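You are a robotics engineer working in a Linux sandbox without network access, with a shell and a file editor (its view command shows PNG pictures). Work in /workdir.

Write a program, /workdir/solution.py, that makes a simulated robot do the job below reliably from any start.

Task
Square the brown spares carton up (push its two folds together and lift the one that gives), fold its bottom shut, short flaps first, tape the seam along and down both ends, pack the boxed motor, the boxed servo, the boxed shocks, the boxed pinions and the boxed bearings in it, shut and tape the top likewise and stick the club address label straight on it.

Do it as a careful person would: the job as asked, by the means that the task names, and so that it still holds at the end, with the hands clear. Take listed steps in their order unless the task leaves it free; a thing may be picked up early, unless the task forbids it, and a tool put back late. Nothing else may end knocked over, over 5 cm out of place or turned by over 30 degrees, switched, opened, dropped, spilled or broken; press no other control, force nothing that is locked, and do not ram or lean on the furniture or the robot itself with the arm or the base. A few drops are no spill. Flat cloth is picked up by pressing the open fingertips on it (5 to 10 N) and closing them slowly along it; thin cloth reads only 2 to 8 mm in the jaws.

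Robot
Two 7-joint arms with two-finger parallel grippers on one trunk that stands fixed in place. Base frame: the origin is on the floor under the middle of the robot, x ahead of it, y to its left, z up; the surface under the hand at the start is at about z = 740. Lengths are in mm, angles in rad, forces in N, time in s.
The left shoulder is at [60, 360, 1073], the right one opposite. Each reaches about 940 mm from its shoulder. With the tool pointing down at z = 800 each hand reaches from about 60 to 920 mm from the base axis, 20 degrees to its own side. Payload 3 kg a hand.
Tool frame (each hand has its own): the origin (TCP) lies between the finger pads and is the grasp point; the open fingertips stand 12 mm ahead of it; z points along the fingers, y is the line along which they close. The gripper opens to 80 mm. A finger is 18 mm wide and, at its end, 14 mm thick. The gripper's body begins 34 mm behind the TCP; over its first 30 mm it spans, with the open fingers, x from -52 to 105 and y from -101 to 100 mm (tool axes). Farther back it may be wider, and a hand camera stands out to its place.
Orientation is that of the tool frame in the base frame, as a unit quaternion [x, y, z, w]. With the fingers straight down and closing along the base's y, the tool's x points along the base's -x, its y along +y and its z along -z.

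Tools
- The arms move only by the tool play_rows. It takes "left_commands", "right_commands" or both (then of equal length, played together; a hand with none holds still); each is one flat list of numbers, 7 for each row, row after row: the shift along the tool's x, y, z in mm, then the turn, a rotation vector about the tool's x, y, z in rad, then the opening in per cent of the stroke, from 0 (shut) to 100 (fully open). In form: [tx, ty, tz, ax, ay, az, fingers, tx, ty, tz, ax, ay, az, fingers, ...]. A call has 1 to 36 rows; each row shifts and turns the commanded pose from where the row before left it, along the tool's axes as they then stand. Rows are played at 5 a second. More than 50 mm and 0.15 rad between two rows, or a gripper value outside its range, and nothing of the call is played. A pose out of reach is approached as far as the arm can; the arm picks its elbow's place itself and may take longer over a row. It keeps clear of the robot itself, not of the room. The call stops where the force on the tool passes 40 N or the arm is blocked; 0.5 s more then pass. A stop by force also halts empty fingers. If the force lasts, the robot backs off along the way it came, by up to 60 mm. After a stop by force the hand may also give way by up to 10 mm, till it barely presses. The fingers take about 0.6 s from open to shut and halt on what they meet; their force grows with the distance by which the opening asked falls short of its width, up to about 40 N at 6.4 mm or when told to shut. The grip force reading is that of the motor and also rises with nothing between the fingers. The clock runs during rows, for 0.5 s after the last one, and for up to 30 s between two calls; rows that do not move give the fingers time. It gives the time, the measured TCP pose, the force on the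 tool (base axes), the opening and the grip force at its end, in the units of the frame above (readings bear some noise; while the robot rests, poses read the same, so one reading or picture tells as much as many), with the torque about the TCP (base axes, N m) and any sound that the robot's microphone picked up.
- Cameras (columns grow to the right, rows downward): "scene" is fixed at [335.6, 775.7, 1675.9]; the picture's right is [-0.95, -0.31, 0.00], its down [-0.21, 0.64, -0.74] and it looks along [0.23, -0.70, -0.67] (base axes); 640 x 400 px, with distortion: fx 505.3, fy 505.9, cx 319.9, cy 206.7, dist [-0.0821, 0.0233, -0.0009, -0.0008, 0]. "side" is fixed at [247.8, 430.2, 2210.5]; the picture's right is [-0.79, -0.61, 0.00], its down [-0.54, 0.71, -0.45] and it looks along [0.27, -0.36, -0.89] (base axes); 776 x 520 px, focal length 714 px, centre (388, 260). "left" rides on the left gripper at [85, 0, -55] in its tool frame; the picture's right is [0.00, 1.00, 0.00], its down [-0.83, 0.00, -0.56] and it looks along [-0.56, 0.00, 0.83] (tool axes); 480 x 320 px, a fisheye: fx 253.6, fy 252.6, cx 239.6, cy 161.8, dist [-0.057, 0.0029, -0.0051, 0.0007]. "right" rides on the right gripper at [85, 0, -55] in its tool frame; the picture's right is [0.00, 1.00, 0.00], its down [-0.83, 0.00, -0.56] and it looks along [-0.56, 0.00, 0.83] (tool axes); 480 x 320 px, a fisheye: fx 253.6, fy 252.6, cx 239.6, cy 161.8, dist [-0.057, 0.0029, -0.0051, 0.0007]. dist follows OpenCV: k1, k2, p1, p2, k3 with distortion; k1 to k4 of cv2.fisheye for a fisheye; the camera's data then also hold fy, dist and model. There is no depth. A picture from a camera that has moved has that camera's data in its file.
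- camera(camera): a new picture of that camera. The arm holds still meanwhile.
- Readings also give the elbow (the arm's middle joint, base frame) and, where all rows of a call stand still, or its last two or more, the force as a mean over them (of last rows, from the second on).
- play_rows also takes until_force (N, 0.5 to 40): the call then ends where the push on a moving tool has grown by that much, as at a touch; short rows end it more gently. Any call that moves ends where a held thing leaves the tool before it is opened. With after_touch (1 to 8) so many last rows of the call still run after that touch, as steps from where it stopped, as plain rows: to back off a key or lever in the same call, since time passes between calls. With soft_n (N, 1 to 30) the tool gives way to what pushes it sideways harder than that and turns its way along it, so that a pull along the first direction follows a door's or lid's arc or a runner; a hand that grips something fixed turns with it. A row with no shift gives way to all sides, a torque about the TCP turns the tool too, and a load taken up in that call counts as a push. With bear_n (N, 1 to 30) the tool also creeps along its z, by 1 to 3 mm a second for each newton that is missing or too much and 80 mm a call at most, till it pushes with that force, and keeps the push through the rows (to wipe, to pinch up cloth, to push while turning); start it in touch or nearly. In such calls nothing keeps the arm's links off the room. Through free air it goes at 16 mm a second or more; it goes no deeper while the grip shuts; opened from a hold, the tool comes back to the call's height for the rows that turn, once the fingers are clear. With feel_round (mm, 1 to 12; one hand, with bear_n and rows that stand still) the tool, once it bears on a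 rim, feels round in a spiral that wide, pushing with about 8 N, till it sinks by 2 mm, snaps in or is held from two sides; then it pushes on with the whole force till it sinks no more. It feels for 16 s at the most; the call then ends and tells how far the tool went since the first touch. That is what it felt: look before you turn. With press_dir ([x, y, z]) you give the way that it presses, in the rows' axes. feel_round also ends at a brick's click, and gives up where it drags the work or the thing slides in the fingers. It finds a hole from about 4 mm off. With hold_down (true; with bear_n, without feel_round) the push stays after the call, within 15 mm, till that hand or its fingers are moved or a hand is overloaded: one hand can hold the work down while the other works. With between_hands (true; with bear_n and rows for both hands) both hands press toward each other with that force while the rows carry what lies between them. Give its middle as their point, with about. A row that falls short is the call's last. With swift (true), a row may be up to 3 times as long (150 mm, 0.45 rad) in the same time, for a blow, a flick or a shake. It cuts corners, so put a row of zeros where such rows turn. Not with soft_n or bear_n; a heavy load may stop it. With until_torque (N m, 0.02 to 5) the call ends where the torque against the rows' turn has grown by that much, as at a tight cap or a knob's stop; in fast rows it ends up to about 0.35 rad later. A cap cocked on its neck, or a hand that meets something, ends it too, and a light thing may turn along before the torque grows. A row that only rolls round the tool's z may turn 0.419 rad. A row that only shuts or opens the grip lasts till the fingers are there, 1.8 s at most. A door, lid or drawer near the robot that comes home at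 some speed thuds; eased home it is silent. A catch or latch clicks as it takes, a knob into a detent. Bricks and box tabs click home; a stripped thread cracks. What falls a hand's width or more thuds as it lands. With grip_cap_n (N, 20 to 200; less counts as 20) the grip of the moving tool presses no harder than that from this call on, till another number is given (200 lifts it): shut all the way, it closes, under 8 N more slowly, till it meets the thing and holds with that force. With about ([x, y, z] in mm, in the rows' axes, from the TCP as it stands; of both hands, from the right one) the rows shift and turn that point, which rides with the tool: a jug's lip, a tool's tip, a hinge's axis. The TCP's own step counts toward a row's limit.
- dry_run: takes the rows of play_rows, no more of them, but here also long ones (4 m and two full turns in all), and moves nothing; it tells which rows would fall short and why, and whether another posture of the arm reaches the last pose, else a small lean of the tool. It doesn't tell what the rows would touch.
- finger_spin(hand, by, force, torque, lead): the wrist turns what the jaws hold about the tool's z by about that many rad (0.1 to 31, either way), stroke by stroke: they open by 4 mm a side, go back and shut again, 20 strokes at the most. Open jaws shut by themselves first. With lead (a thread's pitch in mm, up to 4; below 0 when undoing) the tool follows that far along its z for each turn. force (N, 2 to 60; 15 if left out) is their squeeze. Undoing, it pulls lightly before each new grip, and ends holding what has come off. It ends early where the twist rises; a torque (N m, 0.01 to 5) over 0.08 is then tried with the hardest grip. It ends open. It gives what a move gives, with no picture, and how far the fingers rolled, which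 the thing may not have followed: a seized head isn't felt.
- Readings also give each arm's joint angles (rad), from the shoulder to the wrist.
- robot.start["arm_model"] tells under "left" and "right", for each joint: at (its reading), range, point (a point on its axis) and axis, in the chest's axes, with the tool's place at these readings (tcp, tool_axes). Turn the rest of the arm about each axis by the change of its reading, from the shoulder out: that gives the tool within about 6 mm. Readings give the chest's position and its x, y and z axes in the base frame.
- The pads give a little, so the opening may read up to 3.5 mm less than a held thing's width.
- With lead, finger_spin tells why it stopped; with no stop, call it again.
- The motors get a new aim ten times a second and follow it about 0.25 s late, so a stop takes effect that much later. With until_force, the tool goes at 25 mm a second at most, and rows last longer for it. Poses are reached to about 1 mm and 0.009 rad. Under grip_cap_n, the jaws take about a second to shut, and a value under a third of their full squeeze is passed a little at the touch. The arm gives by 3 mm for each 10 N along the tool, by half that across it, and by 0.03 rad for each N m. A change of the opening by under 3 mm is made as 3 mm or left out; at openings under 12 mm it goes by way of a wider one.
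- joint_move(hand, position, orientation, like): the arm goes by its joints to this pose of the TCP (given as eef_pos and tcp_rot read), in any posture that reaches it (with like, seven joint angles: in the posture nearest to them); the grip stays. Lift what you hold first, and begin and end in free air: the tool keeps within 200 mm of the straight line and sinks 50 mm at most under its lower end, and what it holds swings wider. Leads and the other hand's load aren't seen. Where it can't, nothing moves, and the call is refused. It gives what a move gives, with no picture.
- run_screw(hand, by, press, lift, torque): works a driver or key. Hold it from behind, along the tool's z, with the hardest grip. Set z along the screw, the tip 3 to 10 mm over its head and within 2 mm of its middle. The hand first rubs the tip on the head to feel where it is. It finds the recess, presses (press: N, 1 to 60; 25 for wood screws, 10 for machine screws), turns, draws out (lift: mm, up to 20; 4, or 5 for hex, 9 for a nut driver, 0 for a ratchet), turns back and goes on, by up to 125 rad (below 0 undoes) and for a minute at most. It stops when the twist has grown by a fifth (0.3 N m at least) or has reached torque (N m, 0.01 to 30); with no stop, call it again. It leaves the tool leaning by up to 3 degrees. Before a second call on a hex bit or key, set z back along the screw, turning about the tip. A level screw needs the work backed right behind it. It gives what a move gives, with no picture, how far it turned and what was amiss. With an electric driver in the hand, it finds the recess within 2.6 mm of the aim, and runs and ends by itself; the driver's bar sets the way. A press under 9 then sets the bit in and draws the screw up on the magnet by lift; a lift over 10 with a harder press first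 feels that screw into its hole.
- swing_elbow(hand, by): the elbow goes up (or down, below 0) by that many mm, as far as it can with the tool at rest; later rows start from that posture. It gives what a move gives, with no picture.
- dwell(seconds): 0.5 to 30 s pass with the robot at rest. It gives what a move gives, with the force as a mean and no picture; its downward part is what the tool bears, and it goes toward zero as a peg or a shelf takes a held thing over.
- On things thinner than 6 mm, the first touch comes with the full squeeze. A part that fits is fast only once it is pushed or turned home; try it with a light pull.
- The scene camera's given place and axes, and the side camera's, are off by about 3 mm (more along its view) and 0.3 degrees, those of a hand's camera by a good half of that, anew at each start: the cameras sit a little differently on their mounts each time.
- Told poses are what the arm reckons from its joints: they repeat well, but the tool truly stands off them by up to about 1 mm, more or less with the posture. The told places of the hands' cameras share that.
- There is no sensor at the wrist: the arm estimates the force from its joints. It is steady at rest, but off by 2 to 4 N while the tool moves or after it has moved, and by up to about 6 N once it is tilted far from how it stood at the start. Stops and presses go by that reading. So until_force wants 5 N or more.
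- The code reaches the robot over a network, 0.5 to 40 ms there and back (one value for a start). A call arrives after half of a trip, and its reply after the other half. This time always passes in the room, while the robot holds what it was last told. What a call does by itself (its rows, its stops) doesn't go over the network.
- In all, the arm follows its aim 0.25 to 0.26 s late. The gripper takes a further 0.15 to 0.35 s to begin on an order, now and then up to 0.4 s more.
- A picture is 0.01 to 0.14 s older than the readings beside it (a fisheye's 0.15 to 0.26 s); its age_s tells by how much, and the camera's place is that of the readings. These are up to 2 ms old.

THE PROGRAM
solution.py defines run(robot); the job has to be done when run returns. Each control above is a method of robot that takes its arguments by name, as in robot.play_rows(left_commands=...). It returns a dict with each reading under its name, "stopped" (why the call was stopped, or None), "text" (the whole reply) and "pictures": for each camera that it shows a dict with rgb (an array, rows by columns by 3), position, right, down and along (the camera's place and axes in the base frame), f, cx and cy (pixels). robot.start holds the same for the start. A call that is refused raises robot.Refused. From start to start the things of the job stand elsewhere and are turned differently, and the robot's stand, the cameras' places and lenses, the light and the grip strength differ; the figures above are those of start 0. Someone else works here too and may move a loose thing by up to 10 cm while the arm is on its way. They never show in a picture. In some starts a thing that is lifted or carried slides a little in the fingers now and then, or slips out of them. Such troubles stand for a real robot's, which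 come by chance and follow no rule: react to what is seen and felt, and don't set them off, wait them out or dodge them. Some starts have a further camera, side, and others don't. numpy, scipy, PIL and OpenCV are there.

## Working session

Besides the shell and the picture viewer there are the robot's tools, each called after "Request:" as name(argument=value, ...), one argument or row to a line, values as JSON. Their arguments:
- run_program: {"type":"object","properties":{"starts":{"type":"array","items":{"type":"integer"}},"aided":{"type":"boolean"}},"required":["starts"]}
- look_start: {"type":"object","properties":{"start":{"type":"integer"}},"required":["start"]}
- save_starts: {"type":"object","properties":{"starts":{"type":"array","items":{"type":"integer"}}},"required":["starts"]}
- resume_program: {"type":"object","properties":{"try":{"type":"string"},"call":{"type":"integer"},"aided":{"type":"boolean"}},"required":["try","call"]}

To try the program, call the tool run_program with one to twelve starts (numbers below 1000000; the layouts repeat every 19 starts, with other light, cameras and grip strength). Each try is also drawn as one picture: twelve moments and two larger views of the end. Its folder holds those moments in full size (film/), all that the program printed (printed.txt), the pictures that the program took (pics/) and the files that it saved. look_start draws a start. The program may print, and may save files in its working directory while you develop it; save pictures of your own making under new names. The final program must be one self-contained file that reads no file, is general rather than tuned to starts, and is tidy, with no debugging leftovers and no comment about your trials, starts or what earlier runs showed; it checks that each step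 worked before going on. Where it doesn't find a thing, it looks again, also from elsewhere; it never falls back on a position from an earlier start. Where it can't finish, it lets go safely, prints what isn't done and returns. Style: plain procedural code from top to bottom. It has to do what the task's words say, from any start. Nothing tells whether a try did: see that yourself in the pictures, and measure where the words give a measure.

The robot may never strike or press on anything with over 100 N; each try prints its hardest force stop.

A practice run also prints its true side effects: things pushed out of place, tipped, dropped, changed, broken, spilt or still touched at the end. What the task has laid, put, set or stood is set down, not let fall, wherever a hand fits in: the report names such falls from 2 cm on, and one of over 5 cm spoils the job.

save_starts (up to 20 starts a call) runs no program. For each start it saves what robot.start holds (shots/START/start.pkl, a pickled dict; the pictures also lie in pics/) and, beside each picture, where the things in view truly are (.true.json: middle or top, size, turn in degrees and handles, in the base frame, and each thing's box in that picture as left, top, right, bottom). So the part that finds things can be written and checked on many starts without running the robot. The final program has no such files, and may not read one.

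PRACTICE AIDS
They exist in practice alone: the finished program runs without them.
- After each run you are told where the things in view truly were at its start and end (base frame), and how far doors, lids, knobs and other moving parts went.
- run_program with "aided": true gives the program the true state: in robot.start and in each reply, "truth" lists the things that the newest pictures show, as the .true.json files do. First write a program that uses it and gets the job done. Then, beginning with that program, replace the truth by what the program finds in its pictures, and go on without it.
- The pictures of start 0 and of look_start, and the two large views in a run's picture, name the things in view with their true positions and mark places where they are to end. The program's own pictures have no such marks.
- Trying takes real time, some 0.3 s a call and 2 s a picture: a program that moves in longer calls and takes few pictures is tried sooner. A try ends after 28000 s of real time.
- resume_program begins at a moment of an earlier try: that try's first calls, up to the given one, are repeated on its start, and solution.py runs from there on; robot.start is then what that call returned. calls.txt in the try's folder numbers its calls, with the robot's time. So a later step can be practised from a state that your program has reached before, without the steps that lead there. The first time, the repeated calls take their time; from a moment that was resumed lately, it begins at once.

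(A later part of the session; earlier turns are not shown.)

View /workdir/runs/089_start152/film.png

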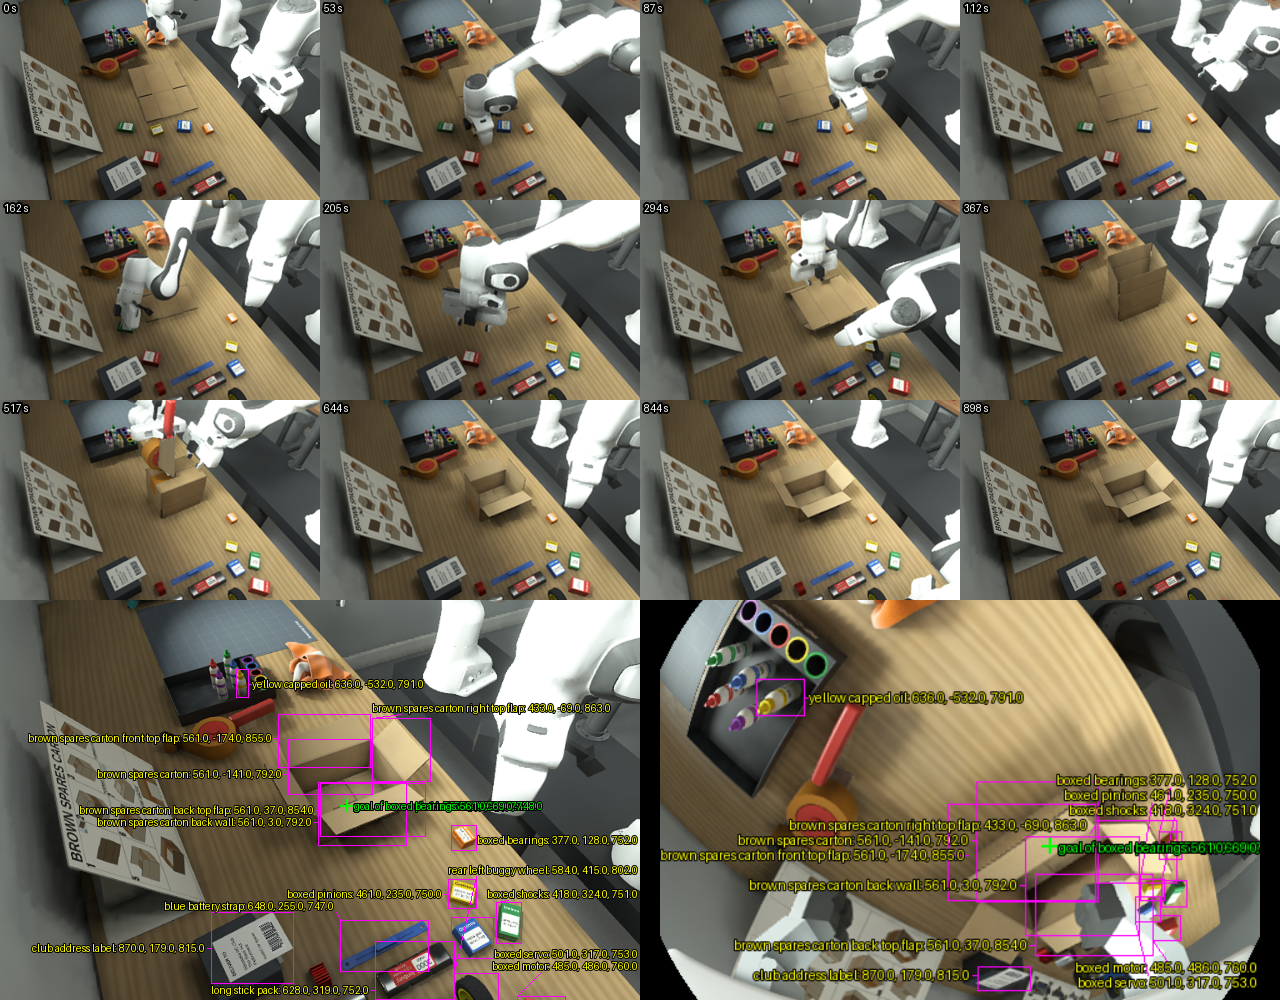

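```bash
cd /workdir; wc -l base.py see.py steps.py plan.py dev.py; ls runs | tail -15; cat plan.py
```

```text
  261 base.py
  270 see.py
  405 steps.py
  573 plan.py
  116 dev.py
 1625 total
088_start148
088_start150
088_start151
089_start136
089_start148
089_start152
089_start154
089_start156
089_start158
089_start159
089_start160
089_start161
089_start162
089_start164
089_start166


# Looking round, and recovering

def resting(hand):
    return np.array([480, S['work'][1] + SIDE[hand] * 290, 1080])


def rest():
    """Both hands up, open and back on their own sides, with the elbows in an easy posture."""
    lift_hands()
    S['grip'].update(left=80, right=80)
    poses = [(resting(hand), tool(-Z, heading(SIDE[hand] * 135))) for hand in HANDS]
    with suppress(Short):
        travel(*poses)
    for hand, (p, R) in zip(HANDS, poses):
        if abs(S['read'][hand + '_joint angles'][2]) > 0.7 or norm(aim(hand)[0] - p) > 10:
            posture(hand, (p, R), [0, -0.2, 0, 2.3, 0, 0.9, -0.8])


def draw_back():
    """Get the hands clear after a miss, and set down what they still hold."""
    with suppress(Missed):
        retrace()
    if not holding():
        S['held'] = None
        jaws(*[S['grip'][hand] or 50 for hand in HANDS])
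    with suppress(Short):
        move(*[shifted(hand, 10 * Z - 20 * aim(hand)[1][:, 2]) for hand in HANDS], speed=60)
    lift_hands()
    if holding():
        S['held'][3]()
    rest()


def attempt(act, *arguments):
    """Tell whether something went through without a miss."""
    with suppress(Missed):
        act(*arguments)
        return True
    for _ in range(4):
        with suppress(Missed):
            draw_back()
            return False
    raise Failed('the hands do not get clear')


def photos_from(left=None, right=None):
    """Pictures from these poses of the hands, or from as near to them as the arms get."""
    if not attempt(travel, left, right):
        with suppress(Short):
            travel(left, right)
    return photos(*[hand for hand, target in zip(HANDS, (left, right)) if target])


def survey(shift=0):
    """Four pictures that cover the table; or four more, from a shifted place."""
    lift_hands(1080)
    S['grip'].update(left=80, right=80)
    S['views'] = S['views'] if shift else []
    for shots in ((((600, 230, 1280), (600, 80, TABLE), Y), ((600, -400, 1280), (600, -290, TABLE), -Y)),
                  (((480, 330, 1280), (540, 330, TABLE), -X), ((640, -170, 1230), (640, -70, TABLE), -Y))):
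        S['views'] += photos_from(*[camera_pose(np.add(eye, shift * (X + 0.6 * Z)), target, top) for eye, target, top in shots])
    return S['views']


def find_on_table(name, find, least, *arguments):
    """Find a thing in the pictures of the table, taking new ones from elsewhere where it does not show well."""
    for shift in (-70, -140, None):
        centre, yaw, score, *side = find(S['views'], *arguments)
        if score > (least if shift else 0.7 * least):
            return centre, yaw, *side
        if shift:
            survey(shift)
    raise Failed('the %s is not to be seen' % name)


def find_flat(views):
    return fit_carton(views, states(FLAT), (600, -150), 200, np.arange(-180, 180, 3.0))[:3]


def find_carton(candidates, near=None, yaw=None):
    """Look at the carton with both hands' cameras, and keep its pose and which of these states it is in."""
    near, yaw = S['carton'] if near is None else (near, yaw)
    lift_hands()
    S['grip'].update(left=80, right=80)
    for higher, turn in ((0, 12), (50, 45), (-30, 90), (20, 90)):
        eye = np.array([min(near[0], 600), np.clip(near[1], -170, -40), max(1130, near[2] + 330) + higher])
        S['close'] = photos_from(*[camera_pose(eye + SIDE[hand] * 215 * Y, near - SIDE[hand] * 80 * Y, SIDE[hand] * Y) for hand in HANDS])
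        top, turned, score, state = fit_carton(S['close'], candidates, near, 110, yaw + np.arange(-turn, turn + 1, 3.0))
        if score > 5:
            sure = norm((top - near)[:2]) < 45 and abs(turned - yaw) < turn
            near, yaw = top, turned
            if sure:
                S['carton'], S['state'] = (top, turned), state
                rest()
                return top, turned
    raise Failed('the carton does not look as it should')


# Carrying the boxes. To be packed, a box is taken across its length and near its top, as the hand does not fit into the carton.

TO_PACK = (0, 180), 4
TO_PARK = (0, 90, 180, 270), 10, 1.5
TO_ROBOT = [80 * heading(way) for way in range(120, 241, 20)]


def inside(points, centre, yaw, half):
    """Which points lie over a turned rectangle."""
    return (abs(((points - centre) @ rot(Z, yaw))[..., :2]) < half).all(-1)


def clashes(p, R, opening, name, spare=0):
    """How many points of the hand would be in something: a thing of the job, or where no picture shows bare table behind."""
    points = [block((-12, 12), [s * (opening / 2 + d) for s in (-1, 1) for d in (4, 17)], (13, -10)),
              block((-27 - spare, 0, 27 + spare), np.linspace(-106 - spare, 106 + spare, 11), (-30, -70)),
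              block((-55 - spare, 66, 88, 110 + spare), (-23 - spare, 0, 23 + spare), (-44,))]
    points = p + np.vstack(points) @ R.T
    solids = S['solids'] + [(top, yaw, np.array(BOXES[other][1:3]) / 2 + 2) for other, (top, yaw) in S['boxes'].items() if other != name]
    with_wrist = np.vstack([points, p - 200 * R[:, 2] + block((-150, -75, 0), (-50, 0, 50), (-55,))])
    known = sum((inside(with_wrist, top, yaw, half) & (with_wrist[:, 2] < top[2])).sum() for top, yaw, half in solids)
    return 5 * known + (np.max([sample(view, 'table', points[None])[0] for view in S['views']], axis=0) < 0.5).sum()


def strain(hand, p, R):
    """How far a pose lies outside what the arm does with ease, or under the other arm; 3 and more is out of reach."""
    wrist, raised = [(p - back * R[:, 2] - [60, SIDE[hand] * 360, 0])[:2] for back in (200, 400)]
    camera = np.degrees(np.arctan2(R[1, 0], R[0, 0]) - np.arctan2(wrist[1], wrist[0]))
    crossing = min(SIDE[hand] * (S['work'][1] - p[1]), 720 - p[0])
    failed = sum(other == hand and (np.array(gap(tried, (p, R))) < (12, 0.3)).all() for other, tried in S['tried'])
    stretch = max(0, (340 - norm(wrist)) / 40, (max(norm(wrist), norm(raised)) - 770) / 8, (crossing - 20) / 20)
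    return stretch + 3 * (abs(wrap(camera + SIDE[hand] * 45)) < 35) + 2 * failed


def grips(name, top, yaw, turns, deep, right_cost=0):
    """Ways to take a box, so deep under its top, the freest first: cost, hand, pose and opening."""
    found, p = [(99, None, None, None)], top - min(deep, BOXES[name][3] - 18) * Z
    for hand in HANDS:
        for turn in turns:
            opening = min(80, BOXES[name][1 if turn % 180 else 2] + 18)
            for tilt in (0, 14, -14, 28):
                R = tool(-Z * cos(tilt) + heading(yaw + turn) * sin(tilt), heading(yaw + turn))
                if strain(hand, p, R) < 3:
                    liking = abs(tilt) / 20 + np.hypot(p[0] - 60, p[1] - SIDE[hand] * 360) / 2000 + right_cost * (hand == 'right')
                    found.append((clashes(p, R, opening, name) + strain(hand, p, R) + liking, hand, (p, R), opening))
    return sorted(found, key=lambda grip: grip[0])


def drags(name, top, shifts=TO_ROBOT):
    """Ways to slide a thing under two shut fingers, the freest first: cost, hand, pose and shift."""
    found = []
    for shift in shifts:
        lane = top + np.linspace(0.7, 1.4, 5)[:, None] * shift + np.linspace(-0.4, 0.4, 5)[:, None, None] * np.cross(Z, shift)
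        blocked = (~bare(name, lane * [1, 1, 0] + TABLE * Z)).sum()
        for hand in HANDS:
            for lean in (0, 14, 26, 36):
                for camera in range(0, 360, 15):
                    R = tool(-Z * cos(lean) - unit(shift) * sin(lean), heading(camera))
                    p, _ = at(top, R, [-9 * np.tanh(9 * R[2, 0]), -14 * np.tanh(9 * R[2, 1]), 12])
                    if strain(hand, p, R) < 3:
                        cost = sum(clashes(p + share * shift + 2 * Z, R, 0, name) for share in (0, 0.5, 1))
                        found.append((cost + blocked + strain(hand, p, R) + lean / 30, hand, (p, R), shift))
    if not found:
        raise Failed('the %s is out of reach' % name)
    return sorted(found, key=lambda way: way[0])


def easiest(*arguments):
    """The cost of the best way to take a box."""
    return grips(*arguments)[0][0]


def look_at_box(name, *wishes):
    """Find a box anew from close by, with the hand that is likely to take it. Returns the hand that stands over it."""
    top, yaw = S['boxes'][name]
    way = grips(name, top, yaw, *wishes)[0]
    _, hand, (p, R), _ = way if way[1] else drags(name, top)[0]
    S['tried'].append((hand, (p, R)))
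    S['grip'][hand] = 80
    travel(**{hand: (p - 235 * R[:, 2], R)})
    go(hand, (p - 170 * R[:, 2], R))
    S['tried'].pop()
    S['views'] += photos(hand)
    seen, turned, score = find_box(S['views'][-1:], name, top)
    if score < 0.6:
        rest()
        survey()
        seen, turned = find_on_table('boxed ' + name, find_box, 0.55, name)
    S['boxes'][name] = seen, turned
    if norm(seen - top) > 15:
        raise Missed('the box has moved')
    return hand if score >= 0.6 else None


def hover(looked, hand, p, R, opening):
    """Bring a hand over a pose at a box, after the one that has looked at it."""
    if hand != looked:
        rest()
    S['tried'].append((hand, (p, R)))
    S['grip'][hand] = opening
    if gap(aim(hand), (p - 170 * R[:, 2], R))[1] > 0.1 or hand != looked:
        travel(**{hand: (p - 235 * R[:, 2], R)})
    go(hand, [(p - 170 * R[:, 2], R), (p - 60 * R[:, 2], R)], speed=150)


def slide(looked, hand, grip, shift):
    p, R = grip
    hover(looked, hand, p, R, 1)
    drag(hand, p, R, shift, 2.5)
    rest()


def pick(name, looked, *wishes):
    """Lift a box. Returns the hand, its axes in those of the box, and the height of its grasp."""
    top, yaw = S['boxes'][name]
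    _, hand, (p, R), opening = grips(name, top, yaw, *wishes)[0]
    hover(looked, hand, p, R, opening)
    reach_down(hand, p, R)
    grasp(hand, BOXES[name][1] - 6, BOXES[name][2] + 6, lambda: put(hand, p, R))
    S['tried'].pop()
    go(hand, shifted(hand, 20 * Z), speed=50)
    go(hand, (np.array([*p[:2], 985]), R), speed=150)
    return hand, rot(Z, -yaw) @ R, p[2]


def put(hand, p, R):
    """Lower the held box to this pose and let go."""
    travel(**{hand: (np.array([*p[:2], 985]), R)}, speed=170)
    go(hand, (p + 25 * Z, R), speed=120)
    if not holding():
        raise Missed('the box has slipped out')
    go(hand, (p, R), speed=25, until_force=8)
    let_go(hand, min(80, max(20, width(hand)) + 9))
    go(hand, (np.array([*p[:2], 985]), R), speed=150)


def in_the_way(points, margin):
    return np.any([inside(points, centre, yaw, np.add(half, margin)) for centre, yaw, half in S['zones']], axis=0)


def open_carton(centre, yaw):
    """The room that the carton takes with its flaps spread."""
    return [(centre * [1, 1, 0] + z * Z, yaw, half) for z, half in ((900, (165, 80)), (875, (110, 148)))]


def bare(name, grid):
    """Where on a grid the table is free for this box."""
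    free = np.max([sample(view, 'table', grid) for view in S['views']], axis=0) > 0.5
    for other, (centre, yaw) in S['boxes'].items():
        spot = inside(grid, centre, yaw, np.array(BOXES[other][1:3]) / 2 + 8)
        free = free | spot if other == name else free & ~spot
    return free


def parking(name, hand, held, height):
    """The nearest bare spot out of the way where the box can be set down and later taken up again, and its yaw there."""
    top = S['boxes'][name][0]
    grid = plane(np.array([550, S['work'][1] + 100, TABLE]), 550, 10.0)
    room = 10 * cv2.distanceTransform(np.uint8(bare(name, grid)), cv2.DIST_L2, 5)
    spots = grid[(room > 48) & ~in_the_way(grid, 45) & (SIDE[hand] * (grid[..., 1] - S['work'][1]) > -100)] * [1, 1, 0] + top * Z
    ways = []
    for spot in spots[np.argsort(norm(spots - top, axis=1))][::3]:
        for yaw in range(0, 360, 45):
            p, R = np.array([*spot[:2], height]), rot(Z, yaw) @ held
            cost = strain(hand, p, R) + clashes(p, R, 80, name) + clashes(p, R, 80, name, 14)
            if strain(hand, p, R) < 1 and (not ways or cost < ways[0][0]):
                ways = sorted(ways + [(cost + easiest(name, spot, yaw, *TO_PACK), spot, yaw)], key=lambda way: way[0])
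        if ways and ways[0][0] < 0.65:
            break
    if not ways:
        raise Failed('there is no room to set the boxed %s aside' % name)
    return ways[0][1:]


def park(name):
    """Set a box aside, or first draw it out of a place that is too tight for a grip."""
    S['solids'] = S['fixtures']
    looked = look_at_box(name, *TO_PARK)
    top, yaw = S['boxes'][name]
    if easiest(name, top, yaw, *TO_PARK) > 4:
        cost, hand, grip, shift = drags(name, top)[0]
        if cost < easiest(name, top, yaw, *TO_PARK):
            slide(looked, hand, grip, shift)
            S['boxes'][name] = top + shift, yaw
            return
    hand, held, height = pick(name, looked, *TO_PARK)
    S['solids'] = S['fixtures'] + open_carton(S['work'], 0)
    spot, yaw = parking(name, hand, held, height)
    put(hand, np.array([*spot[:2], height]), rot(Z, yaw) @ held)
    S['boxes'][name] = spot, yaw
    S['parked'].append(name)
    if hand == 'right':
        rest()


def pack_box(name, across, level, deep):
    """Put a box in the carton, or first set it where the hand has room to take it as it has to."""
    top, yaw = S['carton']
    S['solids'] = S['fixtures']
    looked = look_at_box(name, TO_PACK[0], deep)
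    if easiest(name, *S['boxes'][name], TO_PACK[0], deep) > 5 + 10 * max(0, S['parked'].count(name) - 1):
        rest()
        return park(name)
    hand, held, height = pick(name, looked, TO_PACK[0], deep)
    R = tool(-Z, heading(yaw + SIDE[hand] * 90)) @ tool(-Z, held[:, 0]).T @ held
    p = top + across * heading(yaw + 90)
    p[2] = max(809 + 22 * R[2, 0], level + height - TABLE + 2)
    put(hand, p, R)
    del S['boxes'][name]


# The steps of the job

def lay_out():
    """Find everything, and choose the work place: to the left of the tape gun and in good reach of both hands."""
    survey()
    S['boxes'] = {name: find_on_table('boxed ' + name, find_box, 0.55, name) for name in BOXES}
    gun, turn, _ = find_on_table('tape gun', find_gun, 0.5)
    S['home'] = gun
    S['label'] = label, along = find_on_table('label', find_label, 0.5)
    S['carton'] = centre, yaw = find_on_table('carton', find_flat, 3)
    S['goal'] = goal = np.array([min(540, gun[0] - 125), gun[1] + 255, FLAT])
    S['work'] = work = np.array([558, np.clip(goal[1] + 70, -170, -70), 0])
    S['fixtures'] = [(label + 26 * heading(along) + 4 * Z, along, (64, 63)), (label + 4 * Z, along, (61, 42)), (gun + 26 * Z, turn, (158, 68))]
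    S['zones'] = [(centre + (goal - centre) * share, yaw, (172, 123)) for share in np.linspace(0, 1, 6)]
    S['zones'] += [(goal, yaw + wrap(-90 - yaw) * share, (172, 123)) for share in np.linspace(0, 1, 10)]
    S['zones'] += [(goal + 70 * Y, 0, (115, 240)), (goal + 70 * Y, 0, (30, 290)), (work, 0, (110, 230)), (gun - 40 * X, turn, (160, 60))]
    rest()


def make_room():
    """Set aside the boxes that lie where the carton or the hands will be, or that could not be taken from beside the open carton."""
    for _ in range(20):
        S['solids'] = S['fixtures'] + open_carton(S['work'], 0)
        names = [name for name, (top, yaw) in S['boxes'].items()
                 if in_the_way(top, 36) or (name not in S['parked'] and easiest(name, top, yaw, *TO_PACK) > 0.65)]
        if not names:
            return
        S['solids'] = S['fixtures']
        attempt(park, min(names, key=lambda name: easiest(name, *S['boxes'][name], *TO_PARK)))
    raise Failed('the boxes could not be cleared from the work place')


def lay_across():
    """Slide the flat carton until its folds lie to the left and to the right of the work place."""
    goal = S['goal']
    for _ in range(7):
        centre, yaw = find_carton(states(FLAT))
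        turn = np.clip(wrap(-90 - yaw), -60, 60)
        if abs(turn) < 4 and norm(goal - centre) < 12:
            return
        if attempt(slide_flat, centre, turn, goal):
            S['carton'] = goal, yaw + turn
    raise Failed('the flat carton does not slide into place')


def square():
    for _ in range(3):
        lay_across()
        centre, yaw = S['carton']
        if attempt(square_up, centre, heading(yaw)):
            S['carton'] = centre - 70 * heading(yaw) + (TUBE - FLAT) * Z, yaw
        find_carton(states(FLAT) + states(TUBE))
        if S['state'][0] == TUBE:
            return
    raise Failed('the carton does not stay square')


def stand_up():
    """Stand the tube on its top flaps, with the seam pointing ahead."""
    work = S['work']
    for _ in range(7):
        top, yaw = S['carton']
        if S['state'][0] == TUBE:
            if attempt(roll_over, top - 74 * Z, -heading(yaw), 104, work + 861.5 * Z, (-30, 60), (25, 0), (30, 60, 50, 15)):
                S['carton'] = work + ON_FLAPS * Z, -90
        elif abs(yaw) < 6 and norm((top - work)[:2]) < 35:
            return
        elif attempt(turn_carton, top, -heading(yaw), work + ON_FLAPS * Z):
            S['carton'] = work + ON_FLAPS * Z, 0
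        find_carton(states(TUBE) + states(ON_FLAPS, skews=(-6, 0, 6)))
    raise Failed('the carton does not stand bottom up')


def open_wide():
    """Bend the flaps out of the hands' way: the long ones, and for packing the short ones too."""
    for _ in range(6):
        (top, yaw), (rim, long, short, skew) = S['carton'], S['state']
        if long > (-60 if rim == UPRIGHT else -25):
            attempt(spread, top, heading(yaw + 90), 72, 80, *((125, 8) if rim == UPRIGHT else (95, 0.5)))
        elif rim == UPRIGHT and short > -30:
            attempt(spread_short, top, heading(yaw))
        else:
            return
        find_carton(states(rim, (-74, -46, -15), {-45, short}, (skew,)))
    raise Failed('the flaps do not stay open')


def fold():
    """Fold the short flaps, and once they stay down, the long ones."""
    tucked = False
    for _ in range(7):
        (top, yaw), (rim, long, short, skew) = S['carton'], S['state']
        if tucked and long > 20:
            return
        if tucked and short == TUCKED:
            attempt(fold_long, top, heading(yaw + 90), rim == UPRIGHT)
            find_carton(states(rim, (-74, -46, -15, 15, 46), (TUCKED,)))
        else:
            tucked = attempt(fold_short, top, heading(yaw))
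            find_carton(states(rim, (long,), (-45, 0, 45, TUCKED), {skew, 0}))
    raise Failed('the flaps do not stay folded')


def overlook_gun(centre, R):
    """Count the gun as bare table in the pictures, since the hand passes over it."""
    for view in S['views']:
        for part in (block((-158, -20), (-32, -4), (-15, 15)), block((-24, 100), (-50, 66), (-29, 29)), block((90, 160), (-68, -10), (-29, 29))):
            cv2.fillConvexPoly(view['table'], cv2.convexHull(np.int32(project(view, centre + part @ R.T))), 1)


def slide_gun(centre, R, *shifts):
    """Slide the gun by the top of its roll; if it stands on edge, that tips it on its side."""
    slide('right', *drags('gun', centre + R @ [38, 8.5, 0] + (54 - 25 * abs(R[2, 2])) * Z, shifts)[0][1:])


def fetch_gun(close_view):
    """Bring the gun back from where it has got to, or first tip it on its side or slide it to where its handle can be pinched."""
    survey().append(close_view)
    centre, yaw, lie = find_on_table('tape gun', find_gun, 0.4)
    G = rot(Z, yaw) @ lie
    rest()
    if lie is ON_EDGE:
        return slide_gun(centre, G, 90 * G[:, 2], -90 * G[:, 2])
    overlook_gun(centre, G)
    outline, ways = centre + block(range(-150, 151, 30), (-35, 35), (-29,)) @ rot(Z, yaw).T, []
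    for shift in [0 * X] + [reach * heading(way) for reach in (50, 110) for way in range(0, 360, 20)]:
        swept = outline + np.array([shift / 2, shift])[:, None]
        blocked = (~bare('gun', swept) | inside(swept, *S['carton'], (104, 74))).sum() + 4 if shift.any() else 0
        for facing in (-1, 1):
            p, R = centre + shift + G @ [-135, -18, 0], tool(-Z, facing * G[2, 2] * heading(yaw))
            ways.append((clashes(p, R, 44, 'gun') + 5 * strain('right', p, R) + blocked + norm(p - S['home']) / 40, shift, p, R, facing))
    _, shift, p, R, facing = min(ways, key=lambda way: way[0])
    if shift.any():
        return slide_gun(centre, G, shift)
    hover('right', 'right', p, R, 44)
    reach_down('right', p, R)
    bring_home = lambda: hang_gun(S['home'] + [-10, 36, 0], facing)
    grasp('right', 17, 30, bring_home)
    bring_home()


def gun_at_hand():
    """Tell whether the gun lies at its place, hub up and with room for the hand beside it. Else do something about that."""
    top, yaw = S['carton']
    S['solids'] = S['fixtures'][:2] + [(top + 55 * Z, yaw, (110, 80))]
    view, = photos_from(right=(S['home'] + [-75, 0, 240], DOWN))
    centre, turn, score, lie = find_gun([view])
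    if score < 0.45 or lie is not HUB_UP or abs(turn) > 25 or norm(centre - S['home']) > 52:
        attempt(fetch_gun, view)
    elif share(view, 'vivid', centre + rot(Z, turn) @ [-28, -112, 53], turn, 84, 44) > 0.03:
        overlook_gun(centre, rot(Z, turn))
        attempt(slide_gun, centre, rot(Z, turn), 38 * heading(turn + 90))
    else:
        S['gun'] = centre, turn
        return True
    return False


def use_gun():
    top, yaw = S['carton']
    hold_shut(top, heading(yaw))
    take_gun(*S['gun'])
    tape(top, heading(yaw))


def check_gun():
    """Make sure that the gun is back at its place. The job can go on even if it is not."""
    with suppress(Failed):
        for _ in range(8):
            if gun_at_hand():
                return rest()
            find_carton([S['state']])
    print('The tape gun is not back at its place.')
    rest()


def seal():
    for _ in range(20):
        (top, yaw), taped = S['carton'], False
        if abs(yaw) > 6 or norm((top - S['work'])[:2]) > 35:
            if attempt(roll_over, top - 34 * Z, heading(yaw + 90), 74, S['work'] + (top - 34) * Z, (0, 0), (25, 25), (0, 0, 0, 0)):
                S['carton'] = S['work'] + top * Z, 0
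        elif gun_at_hand() and attempt(use_gun):
            taped = True
            attempt(put_gun, *S['gun'])
        top, yaw = find_carton(states(S['state'][0], (TAPED, 46), (TUCKED,)))
        if taped and max(share(view, 'tape', top + 3 * Z, yaw, 190, 30) for view in S['close']) > 0.8:
            return check_gun()
    raise Failed('the tape does not hold')


def turn_over():
    work = S['work']
    for _ in range(3):
        top, yaw = S['carton']
        if attempt(roll_over, top - 67 * Z, heading(yaw + 90), 74, work + 809.5 * Z, (-180, 0), (-18, 0, 25), (35, 85, 85, 25)):
            S['carton'] = work + UPRIGHT * Z, 0
        find_carton(states(ON_FLAPS, (TAPED,), (TUCKED,)) + states(UPRIGHT))
        if S['state'][0] == UPRIGHT:
            return
    raise Failed('the carton does not stand top up')


def shows_in_carton(colour):
    return max(share(view, colour, *S['carton'], 190, 130) for view in S['close'])


def pack():
    """Two piles in the middle of the carton, clear of where the short flaps swing in. A box that slips into it stays there."""
    S['fixtures'] = S['fixtures'] + open_carton(*S['carton'])
    for name, *place in (('motor', -38, 744, 2), ('servo', 16, 744, -1), ('shocks', 16, 770, 4), ('pinions', -38, 786, 4), ('bearings', 16, 794, 4)):
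        before = shows_in_carton(BOXES[name][0])
        for _ in range(8):
            attempt(pack_box, name, *place)
            find_carton(states(UPRIGHT, (-72,), (-42,)))
            if shows_in_carton(BOXES[name][0]) > before + 0.015:
                S['boxes'].pop(name, None)
            if name not in S['boxes']:
                break
        else:
            raise Failed('the boxed %s is not packed' % name)


def fetch_label():
    middle, yaw = S['label']
    for depth, up in ((-60, 130), (-30, 170)):
        seen, turned, score = find_label(photos_from(by_label(middle, heading(yaw), depth, up)), middle, 100)
        if score > 0.45:
            break
    else:
        raise Failed('the label is not on its feeder')
    S['label'] = seen, turned
    peel_label(seen, heading(turned))
    if share(photos('left')[0], 'paper', seen, turned, 90, 56) > 0.6:
        raise Missed('the label is still on its feeder')


def label():
    if not any(attempt(fetch_label) for _ in range(3)):
        raise Failed('the label does not come off its feeder')
    stick_label(*S['carton'])
    top, yaw = find_carton(states(UPRIGHT, (TAPED,), (TUCKED,)))
    if max(share(view, 'paper', top + LABEL_ASIDE * heading(yaw + 90), yaw, 100, 64) for view in S['close']) < 0.7:
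        raise Failed('the label is not to be seen on the carton')


STEPS = [('find the things', lay_out), ('make room', make_room), ('square the carton up', square), ('stand it bottom up', stand_up),
         ('open the bottom flaps', open_wide), ('fold the bottom', fold), ('tape the bottom', seal), ('turn the carton over', turn_over),
         ('open the top flaps', open_wide), ('pack the boxes', pack), ('fold the top', fold), ('tape the top', seal), ('stick the label on', label)]


def run(robot):
    begin(robot)
    S.update(work=np.array([558, -100, 0]), parked=[], tried=[])
    for k, (_, step) in enumerate(STEPS):
        try:
            step()
        except (Failed, Missed, robot.Refused) as trouble:
            print('Stopped: %s. Not done: %s.' % (trouble, ', '.join(name for name, _ in STEPS[k:])))
            with suppress(Failed, robot.Refused):
                attempt(draw_back)
            return
```

```bash
cd /workdir; cat base.py
```

```text
"""Make up the spares carton, pack the five boxes in it, tape it shut and label it.

Lengths are in mm and angles in degrees. A pose is a point and a matrix whose columns are the tool's axes.
"""
from contextlib import suppress
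from itertools import product

import cv2
import numpy as np
from numpy.linalg import norm
from scipy.spatial.distance import cdist
from scipy.spatial.transform import Rotation as Rot

X, Y, Z = np.eye(3)
TABLE = 740.0
HANDS = ('left', 'right')
SIDE = {'left': 1, 'right': -1}
S = {}


class Failed(Exception):
    """A step cannot be finished."""


class Missed(Exception):
    """A move did not go as planned, so the hands draw back and the step is tried anew."""


class Short(Missed):
    """The arm has not got to where it was sent."""


# Geometry

def unit(v):
    v = np.asarray(v, float)
    return v / norm(v)


def rot(axis, deg):
    return Rot.from_rotvec(unit(axis) * np.radians(deg)).as_matrix()


def sin(deg):
    return np.sin(np.radians(deg))


def cos(deg):
    return np.cos(np.radians(deg))


def heading(deg):
    return np.array([cos(deg), sin(deg), 0.0])


def wrap(deg, period=360.0):
    return (deg + period / 2) % period - period / 2


def tool(z, x):
    """Tool axes with the fingers along z and the camera toward x."""
    z = unit(z)
    x = unit(np.asarray(x, float) - z * np.dot(x, z))
    return np.column_stack([x, np.cross(z, x), z])


def at(point, R, offset):
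    """The pose that puts the tool's point `offset` on `point`."""
    return np.asarray(point, float) - R @ np.asarray(offset, float), R


DOWN = tool(-Z, -X)


# Moving the arms

def begin(robot):
    S.update(robot=robot, read=robot.start, heard=[], held=None, way={}, aim={}, grip={}, model=robot.start.get('arm_model'))
    for hand in HANDS:
        S['aim'][hand] = pose(hand)
        S['grip'][hand] = min(80.0, width(hand))


def pose(hand):
    r = S['read']
    return np.array(r[hand + '_eef_pos'], float), Rot.from_quat(r[hand + '_tcp_rot']).as_matrix()


def aim(hand):
    return S['aim'][hand]


def width(hand):
    return S['read'][hand + '_gripper_width']


def force(hand):
    return np.array(S['read'][hand + '_wrist_force'], float)


def heard(reply):
    lines = [line[6:] for line in reply['text'].split('\n') if line.startswith('heard:')]
    return [sound.strip() for line in lines for sound in line.split(',')]


def between(a, b, share):
    turn = Rot.from_matrix(a[1].T @ b[1]).as_rotvec()
    return a[0] + (b[0] - a[0]) * share, a[1] @ Rot.from_rotvec(turn * share).as_matrix()


def gap(a, b):
    return norm(b[0] - a[0]), Rot.from_matrix(a[1].T @ b[1]).magnitude()


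def move(left=None, right=None, speed=220.0, spin=0.7, **options):
    """Take the hands through their poses, in step with each other, on straight lines."""
    paths = {h: ([p] if isinstance(p[0], np.ndarray) else list(p)) for h, p in zip(HANDS, (left, right)) if p is not None}
    legs = max(len(p) for p in paths.values())
    paths = {h: [aim(h)] + p + [p[-1]] * (legs - len(p)) for h, p in paths.items()}
    times = [0.0]
    for k in range(legs):
        gaps = [gap(p[k], p[k + 1]) for p in paths.values()]
        times.append(times[-1] + max(max(d / speed, a / spin, 1e-4) for d, a in gaps))
    count = max(1, int(np.ceil(times[-1] * 5)))
    marks = np.interp(np.linspace(0, times[-1], count + 1)[1:], times, np.arange(legs + 1))
    dense = {h: [between(p[min(int(m), legs - 1)], p[min(int(m), legs - 1) + 1], m - min(int(m), legs - 1))
                 for m in marks] for h, p in paths.items()}
    return play(dense, **options)


def play(dense, **options):
    """Play poses row by row. Tells whether a touch that was waited for came; any other stop is a miss."""
    count = len(next(iter(dense.values())))
    size = int(np.ceil(count / np.ceil(count / 36)))
    S['way'] = {hand: [aim(hand)] + path for hand, path in dense.items()}
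    for first in range(0, count, size):
        commands = {}
        for hand, path in dense.items():
            p, R = aim(hand)
            rows = []
            for q, Q in path[first:first + size]:
                rows += [*(R.T @ (q - p)), *Rot.from_matrix(R.T @ Q).as_rotvec(), S['grip'][hand] / 0.8]
                p, R = q, Q
            commands[hand + '_commands'] = [float(v) for v in rows]
            S['aim'][hand] = p, R
        S['read'] = reply = S['robot'].play_rows(**commands, **options)
        S['heard'] += heard(reply)
        if reply['stopped']:
            S['aim'] = {hand: pose(hand) for hand in HANDS}
            if 'until_force' in options or 'left the tool' in reply['stopped']:
                S['way'] = {}
            if 'until_force' in options:
                return True
            raise Missed(reply['stopped'])
        if 'out of reach' in reply['text']:
            short = max(gap(aim(hand), pose(hand))[0] for hand in dense) > 12
            S['aim'].update({hand: pose(hand) for hand in dense if short or hand + ' hand out of reach' in reply['text']})
            if short:
                raise Short('out of reach')
    S['way'] = {}
    return False


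def retrace():
    """Go back the way that a move came before it was cut short."""
    if S['way']:
        got = np.argmin(sum(np.array([gap(pose(hand), step) for step in way]) @ [1, 150] for hand, way in S['way'].items()))
        move(**{hand: way[got::-1] for hand, way in S['way'].items()}, speed=80, spin=0.5)


def wait(seconds):
    S['read'] = S['robot'].dwell(seconds=seconds)


def go(hand, target, **options):
    return move(**{hand: target}, **options)


def shifted(hand, by):
    return aim(hand)[0] + by, aim(hand)[1]


def lift_hands(height=1010):
    if min(aim(hand)[0][2] for hand in HANDS) < height:
        with suppress(Short):
            move(*[shifted(hand, max(0, height - aim(hand)[0][2]) * Z) for hand in HANDS])


def jaws(left=None, right=None):
    """Set the openings in mm and wait for the fingers."""
    asked = {h: w for h, w in zip(HANDS, (left, right)) if w is not None}
    S['grip'].update(asked)
    play({h: [aim(h)] * 4 for h in asked})


def holding():
    return S['held'] and S['held'][1] < width(S['held'][0]) < S['held'][2]


def grasp(hand, least, most, put_back):
    """Shut the fingers on a thing whose width lies in this range, and note how to set it down after a miss."""
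    jaws(**{hand: 0})
    S['held'] = hand, least, most, put_back
    if not holding():
        raise Missed('the fingers hold nothing')


def let_go(hand, opening):
    S['held'] = None
    jaws(**{hand: opening})


def arm(hand, angles):
    """The tool's pose and the arm's Jacobian at these joint angles."""
    model = S['model'][hand]
    R, t, points, axes = np.eye(3), np.array(S['read']['chest position'], float), [], []
    for point, axis, turn in zip(model['point'], model['axis'], np.subtract(angles, model['at'])):
        points.append(R @ point + t)
        axes.append(R @ axis)
        R = R @ rot(axis, np.degrees(turn))
        t = points[-1] - R @ point
    tcp = R @ model['tcp'] + t
    return tcp, R @ np.transpose(model['tool_axes']), np.hstack([np.cross(axes, tcp - points) / 300, axes]).T


def route(hand, target, steps=24):
    """A straight way to a pose on which the wrist rolls the way round that its range allows."""
    p, R = aim(hand)
    normal = np.cross(R[:, 2], target[1][:, 2])
    tilt = normal / max(norm(normal), 1e-9) * np.arctan2(norm(normal), R[:, 2] @ target[1][:, 2])
    left_over = (Rot.from_rotvec(tilt).as_matrix() @ R).T @ target[1]
    roll = np.degrees(np.arctan2(left_over[1, 0], left_over[0, 0]))
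    way = lambda roll: [(p + (target[0] - p) * s, Rot.from_rotvec(tilt * s).as_matrix() @ R @ rot(Z, roll * s))
                        for s in np.linspace(0, 1, steps + 1)[1:]]
    angles = np.array(S['read'][hand + '_joint angles'], float)
    for q, Q in way(roll):
        tcp, axes, J = arm(hand, angles)
        error = np.r_[(q - tcp) / 300, Rot.from_matrix(Q @ axes.T).as_rotvec()]
        angles += J.T @ np.linalg.solve(J @ J.T + 1e-3 * np.eye(6), error)
    turns = round((angles[6] - np.mean(S['model'][hand]['range'][6])) / (2 * np.pi))
    return way(roll - 360 * turns * np.sign(arm(hand, angles)[2][3:, 6] @ target[1][:, 2]))


def travel(left=None, right=None, **options):
    """Go through free air to these poses."""
    return move(*[None if p is None else route(h, p) for h, p in zip(HANDS, (left, right))], **options)


def posture(hand, target, like):
    """Go to a pose by the joints, so that the arm stands about like these angles."""
    with suppress(S['robot'].Refused):
        S['read'] = S['robot'].joint_move(hand=hand, position=target[0].tolist(), orientation=Rot.from_matrix(target[1]).as_quat().tolist(), like=like)
        S['aim'][hand] = pose(hand)


def camera_pose(eye, target, top):
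    """The tool pose that puts the hand's camera at `eye`, looking at `target`, the picture's top toward `top`."""
    along = unit(np.asarray(target, float) - eye)
    down = unit(-np.asarray(top, float) + along * np.dot(top, along))
    R = tool(0.827 * along - 0.562 * down, -0.562 * along - 0.827 * down)
    return at(eye, R, [85, 0, -55])
```

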